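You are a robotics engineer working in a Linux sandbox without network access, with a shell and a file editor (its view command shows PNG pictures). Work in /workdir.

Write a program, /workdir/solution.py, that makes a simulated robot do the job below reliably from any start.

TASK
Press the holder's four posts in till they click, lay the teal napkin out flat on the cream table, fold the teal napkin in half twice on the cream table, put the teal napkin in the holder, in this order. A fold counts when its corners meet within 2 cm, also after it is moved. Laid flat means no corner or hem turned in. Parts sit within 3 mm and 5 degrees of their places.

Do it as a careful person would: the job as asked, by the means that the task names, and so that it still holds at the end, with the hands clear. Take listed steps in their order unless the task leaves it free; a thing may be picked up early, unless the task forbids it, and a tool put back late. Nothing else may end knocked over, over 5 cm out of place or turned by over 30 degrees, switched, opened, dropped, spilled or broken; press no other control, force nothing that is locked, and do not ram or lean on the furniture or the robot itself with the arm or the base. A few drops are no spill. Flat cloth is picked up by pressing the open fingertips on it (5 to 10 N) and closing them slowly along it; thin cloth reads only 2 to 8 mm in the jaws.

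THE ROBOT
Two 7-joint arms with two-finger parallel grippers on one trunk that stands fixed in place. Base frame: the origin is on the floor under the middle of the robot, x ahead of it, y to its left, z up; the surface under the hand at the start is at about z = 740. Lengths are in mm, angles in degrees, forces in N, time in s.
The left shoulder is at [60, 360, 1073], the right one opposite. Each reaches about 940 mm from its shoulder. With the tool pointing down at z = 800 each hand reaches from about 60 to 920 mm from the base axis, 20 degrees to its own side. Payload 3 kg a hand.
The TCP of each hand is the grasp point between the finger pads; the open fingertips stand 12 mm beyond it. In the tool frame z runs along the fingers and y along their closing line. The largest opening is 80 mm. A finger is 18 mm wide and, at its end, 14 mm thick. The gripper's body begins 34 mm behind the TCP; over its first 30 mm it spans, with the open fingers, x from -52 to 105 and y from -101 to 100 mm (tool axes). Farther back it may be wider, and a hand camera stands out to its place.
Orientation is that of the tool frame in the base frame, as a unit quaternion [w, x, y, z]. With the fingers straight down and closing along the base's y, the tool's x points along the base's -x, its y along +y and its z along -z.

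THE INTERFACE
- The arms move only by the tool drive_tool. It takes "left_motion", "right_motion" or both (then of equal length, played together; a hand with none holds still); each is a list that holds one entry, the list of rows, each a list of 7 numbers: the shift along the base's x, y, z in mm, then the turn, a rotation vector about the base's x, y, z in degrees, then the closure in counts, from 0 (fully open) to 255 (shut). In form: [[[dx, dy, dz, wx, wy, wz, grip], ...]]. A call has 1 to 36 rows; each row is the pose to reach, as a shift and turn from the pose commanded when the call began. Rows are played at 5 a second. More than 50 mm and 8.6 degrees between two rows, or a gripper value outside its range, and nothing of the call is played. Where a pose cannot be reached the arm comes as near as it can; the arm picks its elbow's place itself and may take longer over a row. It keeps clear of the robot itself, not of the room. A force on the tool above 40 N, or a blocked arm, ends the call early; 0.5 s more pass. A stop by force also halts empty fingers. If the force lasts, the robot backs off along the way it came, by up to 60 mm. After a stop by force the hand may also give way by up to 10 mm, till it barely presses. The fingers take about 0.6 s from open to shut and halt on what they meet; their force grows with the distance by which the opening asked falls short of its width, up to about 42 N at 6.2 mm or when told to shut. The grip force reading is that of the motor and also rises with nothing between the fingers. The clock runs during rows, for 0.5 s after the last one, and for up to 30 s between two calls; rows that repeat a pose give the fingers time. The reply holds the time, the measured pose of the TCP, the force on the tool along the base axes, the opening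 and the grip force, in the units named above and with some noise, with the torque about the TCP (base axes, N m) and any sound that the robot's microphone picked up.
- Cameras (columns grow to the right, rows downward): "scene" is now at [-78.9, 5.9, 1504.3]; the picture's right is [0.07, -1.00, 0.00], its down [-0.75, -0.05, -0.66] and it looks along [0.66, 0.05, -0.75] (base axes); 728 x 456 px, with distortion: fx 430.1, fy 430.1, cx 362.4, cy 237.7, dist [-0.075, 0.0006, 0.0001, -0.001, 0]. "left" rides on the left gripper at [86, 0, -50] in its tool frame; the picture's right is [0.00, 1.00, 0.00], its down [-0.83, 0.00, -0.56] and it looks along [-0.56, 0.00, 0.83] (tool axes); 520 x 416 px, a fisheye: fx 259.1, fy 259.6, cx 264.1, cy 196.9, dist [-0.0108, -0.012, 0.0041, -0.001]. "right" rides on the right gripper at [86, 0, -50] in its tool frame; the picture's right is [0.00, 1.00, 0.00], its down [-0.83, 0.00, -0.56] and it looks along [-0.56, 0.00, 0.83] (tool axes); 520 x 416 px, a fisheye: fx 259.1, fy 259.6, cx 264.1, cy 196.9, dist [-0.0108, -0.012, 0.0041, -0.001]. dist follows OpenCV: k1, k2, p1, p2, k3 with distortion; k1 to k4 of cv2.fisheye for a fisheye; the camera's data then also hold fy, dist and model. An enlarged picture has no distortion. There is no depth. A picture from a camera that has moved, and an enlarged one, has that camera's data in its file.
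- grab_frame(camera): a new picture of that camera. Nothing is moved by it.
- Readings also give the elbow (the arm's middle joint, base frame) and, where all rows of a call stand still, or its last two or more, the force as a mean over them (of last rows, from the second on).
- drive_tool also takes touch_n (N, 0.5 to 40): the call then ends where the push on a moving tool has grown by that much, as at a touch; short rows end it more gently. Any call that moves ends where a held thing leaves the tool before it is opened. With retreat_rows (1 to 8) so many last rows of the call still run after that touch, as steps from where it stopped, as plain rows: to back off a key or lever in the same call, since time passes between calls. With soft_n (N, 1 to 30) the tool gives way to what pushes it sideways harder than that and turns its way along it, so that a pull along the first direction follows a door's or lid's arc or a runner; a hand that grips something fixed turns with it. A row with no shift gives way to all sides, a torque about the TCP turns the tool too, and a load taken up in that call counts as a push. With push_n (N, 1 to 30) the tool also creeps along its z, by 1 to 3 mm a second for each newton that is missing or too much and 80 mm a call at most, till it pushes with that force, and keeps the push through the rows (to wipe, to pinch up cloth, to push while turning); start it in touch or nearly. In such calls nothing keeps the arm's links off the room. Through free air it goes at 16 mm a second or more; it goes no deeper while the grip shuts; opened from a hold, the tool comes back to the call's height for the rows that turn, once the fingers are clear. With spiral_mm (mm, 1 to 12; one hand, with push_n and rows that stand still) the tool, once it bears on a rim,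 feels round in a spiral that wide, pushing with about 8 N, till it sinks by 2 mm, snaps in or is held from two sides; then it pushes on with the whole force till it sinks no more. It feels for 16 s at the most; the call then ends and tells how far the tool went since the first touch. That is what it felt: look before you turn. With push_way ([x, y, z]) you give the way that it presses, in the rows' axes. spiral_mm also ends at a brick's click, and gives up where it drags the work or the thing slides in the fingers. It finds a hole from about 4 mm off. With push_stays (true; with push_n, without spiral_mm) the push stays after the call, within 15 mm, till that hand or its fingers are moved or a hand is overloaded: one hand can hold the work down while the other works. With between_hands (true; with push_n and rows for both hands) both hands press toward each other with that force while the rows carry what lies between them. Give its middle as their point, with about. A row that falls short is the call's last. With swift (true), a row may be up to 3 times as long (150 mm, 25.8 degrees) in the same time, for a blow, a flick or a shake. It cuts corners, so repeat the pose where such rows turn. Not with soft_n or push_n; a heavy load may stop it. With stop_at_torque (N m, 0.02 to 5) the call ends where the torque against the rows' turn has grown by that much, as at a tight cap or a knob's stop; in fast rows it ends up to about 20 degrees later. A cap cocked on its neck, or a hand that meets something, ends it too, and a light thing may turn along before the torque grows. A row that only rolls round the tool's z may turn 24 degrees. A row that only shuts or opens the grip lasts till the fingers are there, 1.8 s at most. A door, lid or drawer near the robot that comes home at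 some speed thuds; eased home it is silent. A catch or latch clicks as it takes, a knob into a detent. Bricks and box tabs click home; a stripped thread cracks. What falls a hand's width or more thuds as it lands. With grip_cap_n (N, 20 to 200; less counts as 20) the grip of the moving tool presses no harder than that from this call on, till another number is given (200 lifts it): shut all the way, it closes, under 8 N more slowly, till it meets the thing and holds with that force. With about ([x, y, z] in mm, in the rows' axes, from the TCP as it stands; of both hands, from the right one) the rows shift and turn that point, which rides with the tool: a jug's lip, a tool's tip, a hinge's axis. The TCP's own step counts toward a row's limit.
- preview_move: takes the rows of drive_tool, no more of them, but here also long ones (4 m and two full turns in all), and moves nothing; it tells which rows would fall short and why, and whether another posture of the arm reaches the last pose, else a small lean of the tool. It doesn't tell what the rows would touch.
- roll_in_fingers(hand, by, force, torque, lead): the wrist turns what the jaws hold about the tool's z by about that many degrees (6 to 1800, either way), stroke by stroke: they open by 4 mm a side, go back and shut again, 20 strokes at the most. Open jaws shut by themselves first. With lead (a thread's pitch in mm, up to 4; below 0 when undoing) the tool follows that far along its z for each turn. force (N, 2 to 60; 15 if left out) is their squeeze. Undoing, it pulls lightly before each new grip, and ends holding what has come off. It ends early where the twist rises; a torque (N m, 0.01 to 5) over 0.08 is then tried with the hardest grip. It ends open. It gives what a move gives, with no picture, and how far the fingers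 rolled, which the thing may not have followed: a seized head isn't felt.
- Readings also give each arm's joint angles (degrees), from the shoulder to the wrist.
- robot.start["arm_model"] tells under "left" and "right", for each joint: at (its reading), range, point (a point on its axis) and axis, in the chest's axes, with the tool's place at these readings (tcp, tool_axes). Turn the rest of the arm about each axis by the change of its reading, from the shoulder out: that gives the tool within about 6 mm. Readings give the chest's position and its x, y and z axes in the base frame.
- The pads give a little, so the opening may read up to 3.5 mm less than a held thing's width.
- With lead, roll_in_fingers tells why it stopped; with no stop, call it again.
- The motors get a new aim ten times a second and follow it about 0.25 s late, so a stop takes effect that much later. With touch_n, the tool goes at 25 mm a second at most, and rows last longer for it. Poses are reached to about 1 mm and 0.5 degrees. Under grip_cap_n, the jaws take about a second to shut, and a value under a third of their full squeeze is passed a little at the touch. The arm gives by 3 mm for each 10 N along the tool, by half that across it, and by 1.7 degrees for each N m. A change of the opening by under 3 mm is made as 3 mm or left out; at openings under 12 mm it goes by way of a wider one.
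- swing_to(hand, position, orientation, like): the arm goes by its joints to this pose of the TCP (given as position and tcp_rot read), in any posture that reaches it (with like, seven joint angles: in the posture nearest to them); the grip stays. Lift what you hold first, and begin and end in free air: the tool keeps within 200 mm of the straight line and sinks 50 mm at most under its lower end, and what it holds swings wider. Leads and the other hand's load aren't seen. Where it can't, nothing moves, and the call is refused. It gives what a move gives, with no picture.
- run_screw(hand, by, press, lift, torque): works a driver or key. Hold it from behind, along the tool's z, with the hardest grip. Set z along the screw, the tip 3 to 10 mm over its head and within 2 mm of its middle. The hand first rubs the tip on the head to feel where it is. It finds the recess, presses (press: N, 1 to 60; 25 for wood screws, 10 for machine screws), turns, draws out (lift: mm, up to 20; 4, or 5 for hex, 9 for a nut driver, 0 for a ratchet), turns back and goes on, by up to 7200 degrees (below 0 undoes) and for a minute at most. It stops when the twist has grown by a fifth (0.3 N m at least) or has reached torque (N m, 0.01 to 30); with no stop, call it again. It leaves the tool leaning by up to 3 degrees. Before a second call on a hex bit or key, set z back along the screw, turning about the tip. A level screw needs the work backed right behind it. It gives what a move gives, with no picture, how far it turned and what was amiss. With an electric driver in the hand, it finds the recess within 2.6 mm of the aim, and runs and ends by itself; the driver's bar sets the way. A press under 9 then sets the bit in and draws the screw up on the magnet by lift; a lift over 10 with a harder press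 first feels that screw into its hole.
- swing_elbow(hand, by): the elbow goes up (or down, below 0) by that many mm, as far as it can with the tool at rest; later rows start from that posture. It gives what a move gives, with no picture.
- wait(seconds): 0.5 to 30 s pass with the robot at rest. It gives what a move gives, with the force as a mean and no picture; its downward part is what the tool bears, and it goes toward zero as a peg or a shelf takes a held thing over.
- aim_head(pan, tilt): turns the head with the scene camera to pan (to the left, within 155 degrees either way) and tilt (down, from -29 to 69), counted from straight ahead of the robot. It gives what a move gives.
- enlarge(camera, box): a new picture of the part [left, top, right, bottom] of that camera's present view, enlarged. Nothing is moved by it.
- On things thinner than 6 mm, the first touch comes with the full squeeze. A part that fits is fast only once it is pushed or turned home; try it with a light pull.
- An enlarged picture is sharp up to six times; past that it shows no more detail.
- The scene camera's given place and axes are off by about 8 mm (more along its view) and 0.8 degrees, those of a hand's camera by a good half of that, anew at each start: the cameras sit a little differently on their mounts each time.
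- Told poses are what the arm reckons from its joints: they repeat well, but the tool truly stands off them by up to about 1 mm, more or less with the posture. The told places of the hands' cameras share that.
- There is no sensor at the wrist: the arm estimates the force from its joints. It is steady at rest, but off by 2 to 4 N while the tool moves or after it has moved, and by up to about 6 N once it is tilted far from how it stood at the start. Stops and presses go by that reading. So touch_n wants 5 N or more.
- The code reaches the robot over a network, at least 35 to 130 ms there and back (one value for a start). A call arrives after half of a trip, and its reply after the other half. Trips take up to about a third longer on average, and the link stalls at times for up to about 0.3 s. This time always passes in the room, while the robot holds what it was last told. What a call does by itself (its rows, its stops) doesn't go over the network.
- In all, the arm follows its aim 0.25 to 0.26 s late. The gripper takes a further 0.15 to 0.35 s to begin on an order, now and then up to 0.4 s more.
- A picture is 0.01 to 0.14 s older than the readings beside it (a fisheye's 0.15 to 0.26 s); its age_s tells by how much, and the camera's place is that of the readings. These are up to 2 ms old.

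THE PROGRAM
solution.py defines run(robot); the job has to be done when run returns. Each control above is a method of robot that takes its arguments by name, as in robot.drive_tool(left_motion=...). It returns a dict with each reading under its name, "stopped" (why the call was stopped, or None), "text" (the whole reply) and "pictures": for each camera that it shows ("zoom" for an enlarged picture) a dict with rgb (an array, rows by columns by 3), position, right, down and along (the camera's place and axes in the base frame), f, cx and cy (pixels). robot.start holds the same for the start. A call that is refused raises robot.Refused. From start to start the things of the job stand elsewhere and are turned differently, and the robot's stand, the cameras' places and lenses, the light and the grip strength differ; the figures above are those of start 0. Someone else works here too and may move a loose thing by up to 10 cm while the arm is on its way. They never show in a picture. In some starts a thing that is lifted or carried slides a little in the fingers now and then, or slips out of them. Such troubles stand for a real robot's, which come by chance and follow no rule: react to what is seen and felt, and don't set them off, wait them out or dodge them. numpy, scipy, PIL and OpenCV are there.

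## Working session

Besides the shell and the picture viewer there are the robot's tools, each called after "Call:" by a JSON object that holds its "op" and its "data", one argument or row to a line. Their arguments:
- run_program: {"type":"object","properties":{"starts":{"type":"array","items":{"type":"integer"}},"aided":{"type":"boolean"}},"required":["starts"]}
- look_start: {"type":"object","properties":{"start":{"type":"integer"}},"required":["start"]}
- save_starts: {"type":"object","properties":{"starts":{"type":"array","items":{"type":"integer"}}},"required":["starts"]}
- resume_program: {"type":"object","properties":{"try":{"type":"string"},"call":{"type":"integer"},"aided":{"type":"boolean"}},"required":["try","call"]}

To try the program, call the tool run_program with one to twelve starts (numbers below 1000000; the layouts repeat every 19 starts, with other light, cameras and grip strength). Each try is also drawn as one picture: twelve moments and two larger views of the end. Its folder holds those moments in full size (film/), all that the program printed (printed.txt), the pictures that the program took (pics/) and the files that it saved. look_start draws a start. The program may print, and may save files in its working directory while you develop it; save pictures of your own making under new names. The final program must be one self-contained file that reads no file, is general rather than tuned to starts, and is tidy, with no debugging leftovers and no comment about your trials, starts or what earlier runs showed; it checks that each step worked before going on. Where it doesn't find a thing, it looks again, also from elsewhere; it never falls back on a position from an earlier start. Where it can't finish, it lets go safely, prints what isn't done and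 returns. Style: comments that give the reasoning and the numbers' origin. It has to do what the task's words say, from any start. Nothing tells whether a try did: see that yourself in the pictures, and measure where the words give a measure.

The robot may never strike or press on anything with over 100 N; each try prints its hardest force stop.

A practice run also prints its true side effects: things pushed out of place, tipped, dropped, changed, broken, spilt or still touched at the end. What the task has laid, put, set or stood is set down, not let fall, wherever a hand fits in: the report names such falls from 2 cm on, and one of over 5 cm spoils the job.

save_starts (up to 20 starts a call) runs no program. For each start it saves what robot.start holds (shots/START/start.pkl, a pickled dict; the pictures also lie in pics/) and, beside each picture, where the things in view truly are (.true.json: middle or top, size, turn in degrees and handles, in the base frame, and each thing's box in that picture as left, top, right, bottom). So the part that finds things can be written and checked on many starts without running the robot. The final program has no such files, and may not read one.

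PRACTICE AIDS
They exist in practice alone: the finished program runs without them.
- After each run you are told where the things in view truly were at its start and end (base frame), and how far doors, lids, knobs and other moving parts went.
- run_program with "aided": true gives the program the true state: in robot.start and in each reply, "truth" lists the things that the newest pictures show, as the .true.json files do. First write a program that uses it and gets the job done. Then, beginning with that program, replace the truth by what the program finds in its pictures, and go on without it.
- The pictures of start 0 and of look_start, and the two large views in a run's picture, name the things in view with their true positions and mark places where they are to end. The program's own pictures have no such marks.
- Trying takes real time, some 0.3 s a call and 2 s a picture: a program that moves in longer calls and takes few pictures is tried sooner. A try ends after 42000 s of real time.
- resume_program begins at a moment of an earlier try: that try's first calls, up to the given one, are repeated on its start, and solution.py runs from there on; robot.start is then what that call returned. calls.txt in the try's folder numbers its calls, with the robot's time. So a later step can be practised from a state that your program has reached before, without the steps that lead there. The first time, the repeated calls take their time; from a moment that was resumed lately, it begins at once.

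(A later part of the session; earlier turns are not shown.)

View /workdir/v/a.png

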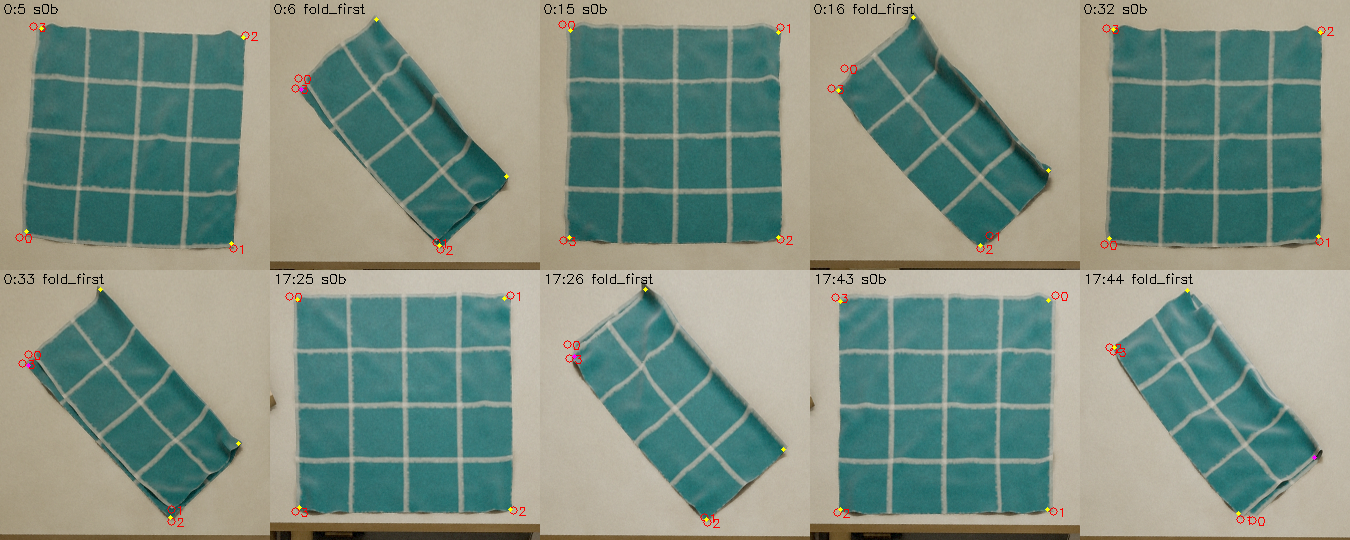

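```bash
cd /workdir && python - <<'E'
import pickle,glob,numpy as np
ds=[];big=[];hem=[];dg=[]
for f in glob.glob('runs/0[45]*/seen.pkl'):
    prev=None
    for d in pickle.load(open(f,'rb')):
        t=d.get('truth')
        if not t or d['camera']!='scene': continue
        C=np.array(t['own_corners']); K=np.array(t['corners'])
        for k in K:
            r=np.linalg.norm(C-k,axis=1)
            if 1<r.min()<110: ds.append(r.min())
            if d['tag'] in('fold_first','again') and r.min()>130: big+=sorted(r)[:2]
        if t['lies_open']>0.95: hem+=list(np.linalg.norm(C-np.roll(C,1,0),axis=1)); dg.append(np.linalg.norm(C[0]-C[2]))
def h(x,a,b,s=2):
    n,e=np.histogram(x,np.arange(a,b,s)); print(' '.join(f'{int(u)}:{v}' for u,v in zip(e,n) if v))
h(ds,0,110); print(); h(big,140,220,3); print(); h(hem,350,385); h(dg,510,535)
E
```

```text
4:1 12:38 14:186 16:30 18:8 20:8 22:17 24:27 26:41 28:64 30:43 32:15 34:32 36:21 38:25 40:27 42:23 44:36 46:26 48:20 50:9 52:25 54:8 56:19 58:14 60:16 62:11 64:10 66:11 68:10 70:9 72:11 74:28 76:7 78:9 80:7 82:4 84:3 86:4 88:6 90:7 92:8 94:3 96:5 98:6 100:7 102:3 104:5 106:6

140:1 143:1 146:5 149:7 152:6 155:6 158:9 161:13 164:25 167:21 170:10 173:17 176:14 179:23 182:23 185:5 188:3 191:6 194:4 197:5 200:4 203:1 212:1

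350:23 352:30 354:26 356:49 358:26 360:34 362:42 364:39 366:57 368:48 370:60 372:32 374:17 376:4
510:4 512:6 514:9 516:17 518:18 520:18 522:36 524:19 526:9 528:1
```

```bash
cd /workdir && python - <<'E'
import pickle,glob,numpy as np
ds=[]
for f in glob.glob('runs/0[45]*/seen.pkl'):
    for d in pickle.load(open(f,'rb')):
        t=d.get('truth')
        if not t: continue
        C=np.array(t['own_corners']); K=np.array(t['corners'])
        for k in K:
            r=np.linalg.norm(C-k,axis=1)
            if 1<r.min()<200: ds.append(round(r.min(),2))
ds=np.array(ds)
for a,b in((12,18),(19,23),(27,33),(42,48),(57,64),(71,79),(86,94)):
    x=ds[(ds>a)&(ds<b)]; n,e=np.histogram(x,np.arange(a,b+.1,.5)); print(a,len(x),round(np.median(x),2),' '.join(f'{u}:{v}' for u,v in zip(e,n) if v))
E
```

```text
12 1013 15.03 12.0:3 12.5:8 13.0:34 13.5:97 14.0:221 14.5:112 15.0:360 15.5:60 16.0:99 16.5:6 17.0:7 17.5:6
19 82 21.58 19.0:12 19.5:7 20.0:13 21.0:8 21.5:10 22.0:14 22.5:18
27 547 29.34 27.0:27 27.5:57 28.0:72 28.5:38 29.0:95 29.5:64 30.0:65 30.5:41 31.0:46 31.5:13 32.0:16 32.5:13
42 299 44.56 42.0:25 42.5:9 43.0:26 43.5:22 44.0:65 44.5:17 45.0:38 45.5:12 46.0:54 46.5:7 47.0:19 47.5:5
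57 205 59.72 57.0:16 57.5:29 58.0:17 58.5:7 59.0:28 59.5:11 60.0:15 60.5:6 61.0:27 61.5:12 62.0:5 62.5:6 63.0:22 63.5:4
71 200 75.23 71.0:13 71.5:5 72.0:9 72.5:8 73.0:8 73.5:6 74.0:17 74.5:27 75.0:16 75.5:39 76.0:3 76.5:7 77.0:7 77.5:9 78.0:20 78.5:6
86 76 90.71 86.0:4 86.5:1 87.5:3 88.0:10 88.5:4 89.5:7 90.0:3 90.5:14 91.0:5 91.5:4 92.0:11 92.5:3 93.0:1 93.5:6
```

```bash
cd /workdir && mkdir -p bak/c7 && cp src/*.py bak/c7/ && cat > src/z21.py <<'E'
def tc(n,cam='left'):
    n.rig.look(cam); C=corners(n.rig)
    if C is None: n.rig.look('scene'); C=corners(n.rig)
    return C
def rakes(left,right,ahead,jaws,foot,insets,push,kind):
    along=unit(left-right); P={}
    for h,c in (('left',left),('right',right)):
        if kind=='b': P[h]=Pinch(c+(jaws/2+foot)*ahead-SIDE[h]*insets[h]*along,angle_of(along),jaws,jaws/2*ahead,push=push)
        else: P[h]=Pinch(c+insets[h]*ahead-SIDE[h]*(jaws/2+foot)*along,angle_of(ahead),jaws,-SIDE[h]*jaws/2*along,push=push)
    return P
def sfold(n,held,free,left,right,hem,angle,kind='b',jaws=44.,foot=5.,insets=(10,10),push=7,shrink=8.,endz=7.,iron=0,taut=True):
    H,rig=n.hands,n.rig; along=unit(left-right); ah=-left_of(along)
    P=rakes(left,right,ah,jaws,foot,dict(zip(HANDS,insets)),push,kind)
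    back=jaws+foot if kind=='b' else insets[0]; L=374-back; ahead=heading(angle); R=187-back-4
    def route(hold):
        for lead in (90,60,35,10):
            start=hem-lead*ahead
            if start[0]>NEAREST_X and hold.poses(start,TOUCH_Z+L+25,angle): break
        marks=[(-lead,L+2),(25,L-50),(L-8,55)]+[(187+R*math.cos(a),R*math.sin(a)) for a in np.radians([50,70,90,110,130,150])]
        return hold.lift_way(start,TOUCH_Z+L+25,angle)+[hold.poses(hem+s*ahead,TOUCH_Z+z,angle) for s,z in marks]+[hold.poses(hem+back*ahead,TOUCH_Z+endz,angle)]
    poses=H.plan(P,route)
    if poses is None or not H.hover(P,poses): log('no plan',poses); return False
    if not H.pinch(poses): H.let_go(); return False
    for h in HANDS: keep(n.room,'held',rig.look(h),h)
    way=route(Hold(H.poses())); H.carry(way[:5],160)
    if taut: H.draw_taut(Hold(H.poses()).gap+12,3.)
    log(' hang',round(Hold(H.poses()).gap),[rig.width(h) for h in HANDS],tc(n).astype(int).tolist())
    for h in HANDS: keep(n.room,'hang',rig.look(h),h)
    way=route(Hold(H.poses())); H.carry(way[5:-1],130)
    for h in HANDS: keep(n.room,'over',rig.look(h),h)
    for z in (30.,endz):
        C=tc(n); hold=Hold(H.poses()); a=left_of(heading(hold.angle))
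        A=C[free[0]].mean(0)[:2]; 
        if free[1]: B=C[free[1]].mean(0)[:2]; a=unit(A-B)
        ah=-left_of(a)
        if kind=='b': T=A+(back-shrink)*ah-insets[0]*a; mid=T-hold.gap/2*a
        else: mid=(A+B)/2+back*ah
        if free[1]: mid=mid+((A+B)/2-mid)@a*a
        log('  over',C.astype(int).tolist(),'corr',(mid-hem-back*ahead).round(),round(angle_of(ah)-angle,1))
        H.carry([hold.poses(mid+(3 if z>20 else 0)*ah,TOUCH_Z+z,angle_of(ah))],50)
    C=tc(n); log('  down',C.astype(int).tolist(),*H.poses().values())
    for h in HANDS: keep(n.room,'down',rig.look(h),h)
    sw={h:-(ah*jaws/2 if kind=='b' else -SIDE[h]*jaws/2*a) for h in HANDS}
    if iron: H.press(iron,HANDS); H.work_jaws(jaws,sw,8,push_n=iron,push_way=STRAIGHT_DOWN); H.shift(40*UP,speed=60); H.shift(100*UP)
    else: H.let_go(sw)
    o=n.see('fold'); C=corners(rig); F=np.array([at(ah,0),at(a,0),UP])
    log('ERR',kind,[(F@(C[i]-C[free[k]].mean(0))).round().astype(int).tolist() for k in (0,1) for i in held[k] if free[k]],'free',[(F@(C[i]-C[free[0][0]])).round().astype(int).tolist() for i in free[0][1:]],'max',round(max(dist(p,q) for p in C for q in C)))
    return o
def run(robot):
    room=Room(robot); restore(room); room.lane=87.; n=Napkin(room); rig=room.rig
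    C=corners(rig)[:,:2]; s=np.argsort(C[:,0]); N=sorted(s[:2],key=lambda k:-C[k,1]); Fa=sorted(s[2:],key=lambda k:-C[k,1])
    ang=-50.; mid=np.array([max(600,n.near+215),room.lane+10])
    o=sfold(n,([N[0]],[N[1]]),([Fa[0]],[Fa[1]]),C[N[0]],C[N[1]],mid-93*heading(ang),ang)
    C=corners(rig)[:,:2]; held=[N[1],Fa[1]]; free=[N[0],Fa[0]]; A=C[held].mean(0); u=unit(C[free].mean(0)-A)
    sfold(n,(held,[]),(free,[]),A,A-180*left_of(u),np.array([480.,165.]),0.,jaws=56.,insets=(12,12),push=9,taut=False)
E
python src/build.py z21.py state=016_start9
```

```text
2349 lines
```

Call:
{"op": "resume_program", "data": {
  "try": "020_start9",
  "call": 451,
  "aided": true
}}

```text
start 9: the program ran to its end; ended at 803 s after 11 calls; force stops 1, the hardest at 40 N; side effects: none; picture: runs/054_start9/film.png
truly, at the start (base frame, mm): napkin holder middle [627.0, -216.0, 749.0], turned -7.0 degrees; beech post middle [588.0, 363.0, 778.0], turned -69.0 degrees; beech post middle [634.0, 382.0, 778.0], turned -69.0 degrees; beech post middle [681.0, 400.0, 778.0], turned -69.0 degrees; beech post middle [727.0, 418.0, 778.0], turned -69.0 degrees; teal napkin middle [584.0, 126.0, 763.0], its own corners [[520.0, 113.0, 741.0], [644.0, 35.0, 742.0], [511.0, 170.0, 769.0], [506.0, 239.0, 741.0]], 17% lying open; cream table top [670.0, 20.0, 740.0], turned -90.0 degrees; holder top [627.0, -216.0, 758.0], turned -7.0 degrees; drilled block middle [658.0, 391.0, 749.0], turned -69.0 degrees
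truly, at the end (base frame, mm): napkin holder middle [621.0, -335.0, 749.0], turned -3.0 degrees; beech post middle [615.0, -457.0, 779.0], turned -163.0 degrees; beech post middle [743.0, -341.0, 779.0], turned -154.0 degrees; beech post middle [500.0, -329.0, 779.0], turned -118.0 degrees; beech post middle [627.0, -213.0, 779.0], turned -163.0 degrees; teal napkin middle [563.0, 232.0, 752.0], its own corners [[483.0, 288.0, 745.0], [624.0, 226.0, 741.0], [450.0, 272.0, 751.0], [735.0, 279.0, 741.0]], 23% lying open; cream table top [670.0, 20.0, 740.0], turned -90.0 degrees; holder top [621.0, -335.0, 758.0], turned -3.0 degrees; drilled block middle [658.0, 392.0, 749.0], turned -68.0 degrees
```

```bash
cd /workdir; cat runs/054_start9/log.txt | cut -c1-260; tail -14 runs/054_start9/calls.txt; head -3 runs/054_start9/calls.txt; for r in 020 024 030 033; do echo $r; sed -n '449,453p' runs/${r}_start9/calls.txt; done; ls runs/054_start9 runs/054_start9/pics
```

```text
no plan None
  pinch <[552.3 249.6 752. ] yaw -78 lean [ 0. -0.]> <[584.8  97.1 752. ] yaw 102 lean [-0.  0.]> off [ 0.6 -0.6  3.7] [0.1 0.2 0.7] F [9.1 8.3] w [3.2, 0.0] t 797.9
449 781.4 s swing_to
450 781.5 s grab_frame
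451 781.6 s enlarge
452 781.7 s preview_move
453 785.9 s drive_tool
454 787.1 s drive_tool
455 790.7 s drive_tool
456 792.3 s drive_tool
457 793.8 s drive_tool
458 796.5 s drive_tool
459 797.9 s drive_tool
460 800.2 s drive_tool
461 801.6 s drive_tool
462 803.2 s drive_tool
1 1.8 s swing_to
2 3.8 s swing_to
3 5.0 s aim_head
020
449 782.9 s swing_to
450 783.0 s grab_frame
451 783.0 s enlarge
452 787.7 s drive_tool
453 789.1 s drive_tool
024
449 782.9 s swing_to
450 783.0 s grab_frame
451 783.0 s enlarge
452 783.1 s grab_frame
453 783.2 s enlarge
030
449 782.9 s swing_to
450 783.0 s grab_frame
451 783.0 s enlarge
452 783.1 s grab_frame
453 783.2 s enlarge
033
449 782.9 s swing_to
450 783.0 s grab_frame
451 783.0 s enlarge
452 786.9 s drive_tool
453 788.4 s drive_tool
runs/054_start9:
calls.txt
film
film.png
log.txt
pics
printed.txt
solution.py
state.pkl

runs/054_start9/pics:
505_zoom.json
505_zoom.png
```

View /workdir/runs/054_start9/film.png

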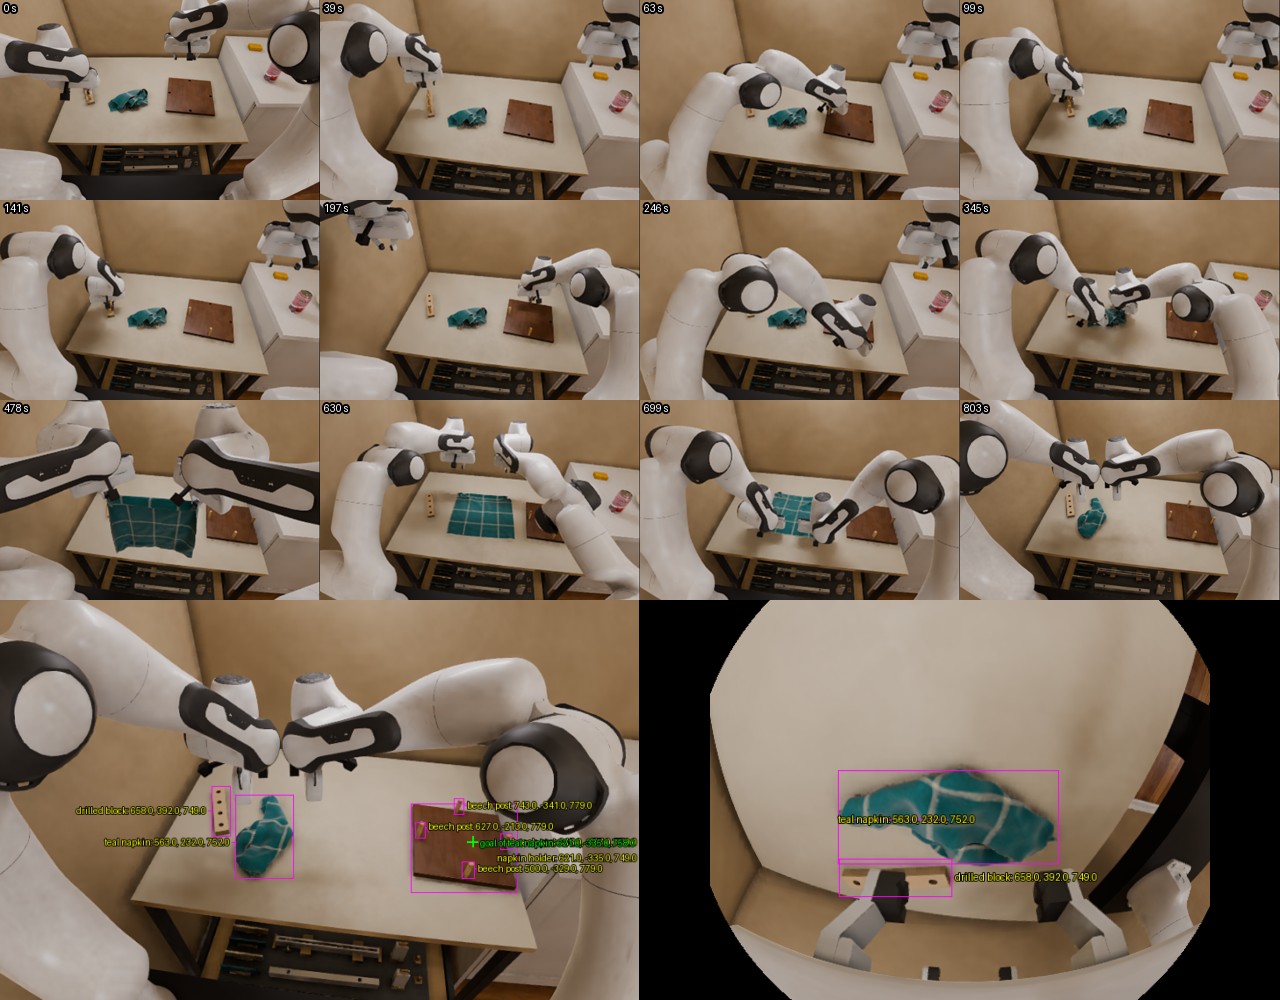

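```bash
cd /workdir && cat > /tmp/off.py <<'E'
import sys,pickle,numpy as np
sys.path.insert(0,'/workdir/src')
from dev import load_mod
m=load_mod()
def room_for(run):
    s=pickle.load(open(f'/workdir/runs/{run}/state.pkl','rb'))
    r=m.Room.__new__(m.Room); r.__dict__.update(s); r.in_block=[]
    class R:
        def pose(self,h): return m.PARK[h]
        def can_follow(self,w): return True
    r.rig=R(); return r
E
cat > /tmp/t8.py <<'E'
exec(open('/tmp/off.py').read())
exec(open('/workdir/src/z21.py').read(),m.__dict__)
import math
for run in ['052_start%d'%k for k in (0,2,3,4,6,10,11,17)]:
    r=room_for(run); n=m.Napkin(r); H=n.hands
    H.hover=lambda P,poses: (print('   ',*poses.values()),False)[1]
    m.log=lambda *a: None if a[1] else print('   none')
    x=max(780,n.near+400)-355; print(run,round(n.near),round(r.lane),'near hem',round(x))
    ang=-50.; mid=np.array([max(600,n.near+215),r.lane+10]); hd=m.heading
    for kind in 'bh': m.sfold(n,0,0,np.array([x,r.lane+184]),np.array([x,r.lane-184]),mid-93*hd(ang),ang,kind)
    A=mid-93*hd(ang)-184*hd(ang+90)
    m.sfold(n,0,0,A,A+180*hd(ang),np.array([max(480.,n.near+60),165.]),0.,jaws=56.,insets=(12,12))
E
python /tmp/t8.py
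```

```text
052_start0 375 133 near hem 425
   none
   none
    <[432.3 107.7 752. ] yaw -50 lean [ 0. -0.]> <[532.5 -11.8 752. ] yaw 130 lean [-0.  0.]>
052_start2 227 132 near hem 425
   none
   none
    <[432.3 107.4 752. ] yaw -50 lean [ 0. -0.]> <[532.5 -12.1 752. ] yaw 130 lean [-0.  0.]>
052_start3 275 124 near hem 425
    <[452.  298.4 753.6] yaw 90 lean [ 0. 12.]> <[452.  -49.6 753.9] yaw 90 lean [ -0. -15.]>
   none
    <[432.3  99.4 752. ] yaw -50 lean [ 0. -0.]> <[532.5 -20.1 752. ] yaw 130 lean [-0.  0.]>
052_start4 327 84 near hem 425
   none
   none
    <[432.3  58.9 752. ] yaw -50 lean [ 0. -0.]> <[532.5 -60.6 752. ] yaw 130 lean [-0.  0.]>
052_start6 327 133 near hem 425
    <[452.  307.4 753.6] yaw 90 lean [ 0. 12.]> <[452.  -40.6 752. ] yaw 90 lean [0. 0.]>
   none
    <[432.3 108.4 752. ] yaw -50 lean [ 0. -0.]> <[532.5 -11.1 752. ] yaw 130 lean [-0.  0.]>
052_start10 331 84 near hem 425
   none
   none
    <[432.3  59.1 752. ] yaw -50 lean [ 0. -0.]> <[532.5 -60.4 752. ] yaw 130 lean [-0.  0.]>
052_start11 427 82 near hem 472
   none
   none
    <[474.3  56.5 752. ] yaw -50 lean [ 0. -0.]> <[574.5 -63.  752. ] yaw 130 lean [-0.  0.]>
052_start17 427 78 near hem 472
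   none
   none
    <[474.3  53.4 752. ] yaw -50 lean [ 0. -0.]> <[574.5 -66.1 752. ] yaw 130 lean [-0.  0.]>
```

```bash
cd /workdir && cat > /tmp/t9.py <<'E'
exec(open('/tmp/off.py').read())
exec(open('/workdir/src/z21.py').read(),m.__dict__)
for run in ['052_start%d'%k for k in (0,4,11)]:
    r=room_for(run); n=m.Napkin(r); H=n.hands
    def plan(P,route):
        st={h:H.stances(h,p) for h,p in P.items()}; print(st)
        poses={h:s[0][1] for h,s in st.items()}
        way=route(m.Hold(poses))
        print([None if w is None else (round(np.linalg.norm(w['left'].lean)),''.join('.' if r.clear(h,p,0) else h[0] for h,p in w.items())) for w in way])
    H.plan=plan; m.log=lambda *a:None
    x=max(780,n.near+400)-355; print(run,round(n.near),round(r.lane),'near hem',round(x),r.holder,r.block)
    ang=-50.; mid=np.array([max(600,n.near+215),r.lane+10]); hd=m.heading
    for kind in 'bh': m.sfold(n,0,0,np.array([x,r.lane+184]),np.array([x,r.lane-184]),mid-93*hd(ang),ang,kind)
E
python /tmp/t9.py
```

```text
052_start0 375 133 near hem 425 [ 603.9 -283.4   -0.5] [591.9 456.6  -7.2]
{'left': [(21.773467538776437, <[452.  306.8 753.6] yaw 90 lean [ 0. 12.]>), (23.226532461223563, <[452.  306.8 753.9] yaw -90 lean [-0. 15.]>)], 'right': [(5.088344025305048, <[452.  -41.2 752. ] yaw 90 lean [0. 0.]>)]}
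[(0, '..'), (0, '..'), (0, '..'), (0, '..'), (0, '..'), (0, '..'), (0, '..'), (48, '.r'), (24, '..'), (8, '..'), (0, '..'), (0, '..'), (0, '..'), (0, '..'), (0, '..')]
{'left': [(16.06092601146544, <[435.  289.8 753.9] yaw 0 lean [-15.  -0.]>), (28.93907398853456, <[435.  289.8 753.6] yaw -180 lean [-12.  -0.]>)], 'right': [(4.183981745779799, <[435.  -24.2 752. ] yaw 0 lean [0. 0.]>), (13.8160182542202, <[435.  -24.2 752. ] yaw 180 lean [-0.  0.]>)]}
[(0, '..'), (0, '..'), (0, '..'), (0, '..'), (0, '..'), (0, '..'), (0, '..'), None, (24, '..'), (8, '..'), (0, '..'), (0, '..'), (0, '..'), (0, '..'), (0, '..')]
052_start4 327 84 near hem 425 [ 578.7 -338.4    3.2] [540.5 347.5   2.6]
{'left': [(22.459573261326188, <[452.  257.9 753.6] yaw 90 lean [ 0. 12.]>), (22.540426738673812, <[452.  257.9 753.9] yaw -90 lean [-0. 15.]>)], 'right': [(5.544953234056447, <[452.  -90.1 752. ] yaw 90 lean [0. 0.]>)]}
[(0, '..'), (0, '..'), (0, '..'), (0, '..'), (0, '..'), (0, '..'), (0, '..'), None, (24, '..'), (16, '..'), (0, '..'), (0, '..'), (0, '..'), (0, '..'), (0, '..')]
{'left': [(16.76166801687484, <[435.  240.9 753.9] yaw 0 lean [-15.  -0.]>), (28.23833198312516, <[435.  240.9 753.6] yaw -180 lean [-12.  -0.]>)], 'right': [(3.7420597821520625, <[435.  -73.1 752. ] yaw 0 lean [0. 0.]>), (14.257940217847938, <[435.  -73.1 752. ] yaw 180 lean [-0.  0.]>)]}
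[(0, '..'), (0, '..'), (0, '..'), (0, '..'), (0, '..'), (0, '..'), (0, '..'), None, (32, '..'), (16, '..'), (0, '..'), (0, '..'), (0, '..'), (0, '..'), (0, '..')]
052_start11 427 82 near hem 472 [ 661.  -334.1   -0.3] [682.3 356.6 -12.1]
{'left': [(7.661222865188766, <[499.  255.5 752. ] yaw -90 lean [ 0. -0.]>), (10.338777134811235, <[499.  255.5 752. ] yaw 90 lean [0. 0.]>)], 'right': [(5.864302599965597, <[499.  -92.5 752. ] yaw 90 lean [0. 0.]>)]}
[(0, '..'), (0, '..'), (0, '..'), (0, '..'), (0, '..'), (0, '..'), (0, '..'), None, None, (32, '..'), (16, '..'), (0, '..'), (0, '..'), (0, '..'), (0, '..')]
{'left': [(1.6060074467238914, <[482.  238.5 752. ] yaw 0 lean [0. 0.]>), (16.39399255327611, <[482.  238.5 752. ] yaw -180 lean [-0. -0.]>)], 'right': [(3.398804094544097, <[482.  -75.5 752. ] yaw 0 lean [0. 0.]>), (14.601195905455905, <[482.  -75.5 752. ] yaw 180 lean [-0.  0.]>)]}
[(0, '..'), (0, '..'), (0, '..'), (0, '..'), (0, '..'), (0, '..'), (0, '..'), None, None, (32, '..'), (8, '..'), (0, '..'), (0, '..'), (0, '..'), (0, '..')]
```

```bash
cd /workdir && ls && ls src bak && wc -l src/*.py && cat src/z21.py
```

```text
bak
pics
runs
shots
solution.py
src
start0
v
bak:
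c5
c6
c7

src:
a_core.py
b_vision.py
base0.py
build.py
c_room.py
d_posts.py
dev.py
e_shape.py
f_cloth.py
g_napkin.py
h_main.py
layouts.py
lg.sh
sheet.py
x1.py
x2.py
x3.py
x4.py
z0.py
z1.py
z10.py
z11.py
z12.py
z13.py
z14.py
z15.py
z16.py
z17.py
z18.py
z19.py
z2.py
z20.py
z21.py
z3.py
z4.py
z5.py
z6.py
z6h.py
z7.py
z8.py
z9.py
zdev.py
   377 src/a_core.py
   290 src/b_vision.py
    63 src/base0.py
    20 src/build.py
   305 src/c_room.py
   438 src/d_posts.py
    34 src/dev.py
   166 src/e_shape.py
   245 src/f_cloth.py
   399 src/g_napkin.py
    19 src/h_main.py
    13 src/layouts.py
    28 src/sheet.py
    26 src/x1.py
    31 src/x2.py
     8 src/x3.py
    24 src/x4.py
     0 src/z0.py
    15 src/z1.py
    24 src/z10.py
    17 src/z11.py
     8 src/z12.py
     5 src/z13.py
     3 src/z14.py
    36 src/z15.py
    29 src/z16.py
    10 src/z17.py
     3 src/z18.py
     4 src/z19.py
    93 src/z2.py
    27 src/z20.py
    55 src/z21.py
    74 src/z3.py
    47 src/z4.py
    63 src/z5.py
    53 src/z6.py
    45 src/z6h.py
    55 src/z7.py
     3 src/z8.py
    19 src/z9.py
    34 src/zdev.py
  3208 total
def tc(n,cam='left'):
    n.rig.look(cam); C=corners(n.rig)
    if C is None: n.rig.look('scene'); C=corners(n.rig)
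    return C
def rakes(left,right,ahead,jaws,foot,insets,push,kind):
    along=unit(left-right); P={}
    for h,c in (('left',left),('right',right)):
        if kind=='b': P[h]=Pinch(c+(jaws/2+foot)*ahead-SIDE[h]*insets[h]*along,angle_of(along),jaws,jaws/2*ahead,push=push)
        else: P[h]=Pinch(c+insets[h]*ahead-SIDE[h]*(jaws/2+foot)*along,angle_of(ahead),jaws,-SIDE[h]*jaws/2*along,push=push)
    return P
def sfold(n,held,free,left,right,hem,angle,kind='b',jaws=44.,foot=5.,insets=(10,10),push=7,shrink=8.,endz=7.,iron=0,taut=True):
    H,rig=n.hands,n.rig; along=unit(left-right); ah=-left_of(along)
    P=rakes(left,right,ah,jaws,foot,dict(zip(HANDS,insets)),push,kind)
    back=jaws+foot if kind=='b' else insets[0]; L=374-back; ahead=heading(angle); R=187-back-4
    def route(hold):
        for lead in (90,60,35,10):
            start=hem-lead*ahead
            if start[0]>NEAREST_X and hold.poses(start,TOUCH_Z+L+25,angle): break
        marks=[(-lead,L+2),(25,L-50),(L-8,55)]+[(187+R*math.cos(a),R*math.sin(a)) for a in np.radians([50,70,90,110,130,150])]
        return hold.lift_way(start,TOUCH_Z+L+25,angle)+[hold.poses(hem+s*ahead,TOUCH_Z+z,angle) for s,z in marks]+[hold.poses(hem+back*ahead,TOUCH_Z+endz,angle)]
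    poses=H.plan(P,route)
    if poses is None or not H.hover(P,poses): log('no plan',poses); return False
    if not H.pinch(poses): H.let_go(); return False
    for h in HANDS: keep(n.room,'held',rig.look(h),h)
    way=route(Hold(H.poses())); H.carry(way[:5],160)
    if taut: H.draw_taut(Hold(H.poses()).gap+12,3.)
    log(' hang',round(Hold(H.poses()).gap),[rig.width(h) for h in HANDS],tc(n).astype(int).tolist())
    for h in HANDS: keep(n.room,'hang',rig.look(h),h)
    way=route(Hold(H.poses())); H.carry(way[5:-1],130)
    for h in HANDS: keep(n.room,'over',rig.look(h),h)
    for z in (30.,endz):
        C=tc(n); hold=Hold(H.poses()); a=left_of(heading(hold.angle))
        A=C[free[0]].mean(0)[:2]; 
        if free[1]: B=C[free[1]].mean(0)[:2]; a=unit(A-B)
        ah=-left_of(a)
        if kind=='b': T=A+(back-shrink)*ah-insets[0]*a; mid=T-hold.gap/2*a
        else: mid=(A+B)/2+back*ah
        if free[1]: mid=mid+((A+B)/2-mid)@a*a
        log('  over',C.astype(int).tolist(),'corr',(mid-hem-back*ahead).round(),round(angle_of(ah)-angle,1))
        H.carry([hold.poses(mid+(3 if z>20 else 0)*ah,TOUCH_Z+z,angle_of(ah))],50)
    C=tc(n); log('  down',C.astype(int).tolist(),*H.poses().values())
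    for h in HANDS: keep(n.room,'down',rig.look(h),h)
    sw={h:-(ah*jaws/2 if kind=='b' else -SIDE[h]*jaws/2*a) for h in HANDS}
    if iron: H.press(iron,HANDS); H.work_jaws(jaws,sw,8,push_n=iron,push_way=STRAIGHT_DOWN); H.shift(40*UP,speed=60); H.shift(100*UP)
    else: H.let_go(sw)
    o=n.see('fold'); C=corners(rig); F=np.array([at(ah,0),at(a,0),UP])
    log('ERR',kind,[(F@(C[i]-C[free[k]].mean(0))).round().astype(int).tolist() for k in (0,1) for i in held[k] if free[k]],'free',[(F@(C[i]-C[free[0][0]])).round().astype(int).tolist() for i in free[0][1:]],'max',round(max(dist(p,q) for p in C for q in C)))
    return o
def run(robot):
    room=Room(robot); restore(room); room.lane=87.; n=Napkin(room); rig=room.rig
    C=corners(rig)[:,:2]; s=np.argsort(C[:,0]); N=sorted(s[:2],key=lambda k:-C[k,1]); Fa=sorted(s[2:],key=lambda k:-C[k,1])
    ang=-50.; mid=np.array([max(600,n.near+215),room.lane+10])
    o=sfold(n,([N[0]],[N[1]]),([Fa[0]],[Fa[1]]),C[N[0]],C[N[1]],mid-93*heading(ang),ang)
    C=corners(rig)[:,:2]; held=[N[1],Fa[1]]; free=[N[0],Fa[0]]; A=C[held].mean(0); u=unit(C[free].mean(0)-A)
    sfold(n,(held,[]),(free,[]),A,A-180*left_of(u),np.array([480.,165.]),0.,jaws=56.,insets=(12,12),push=9,taut=False)
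```

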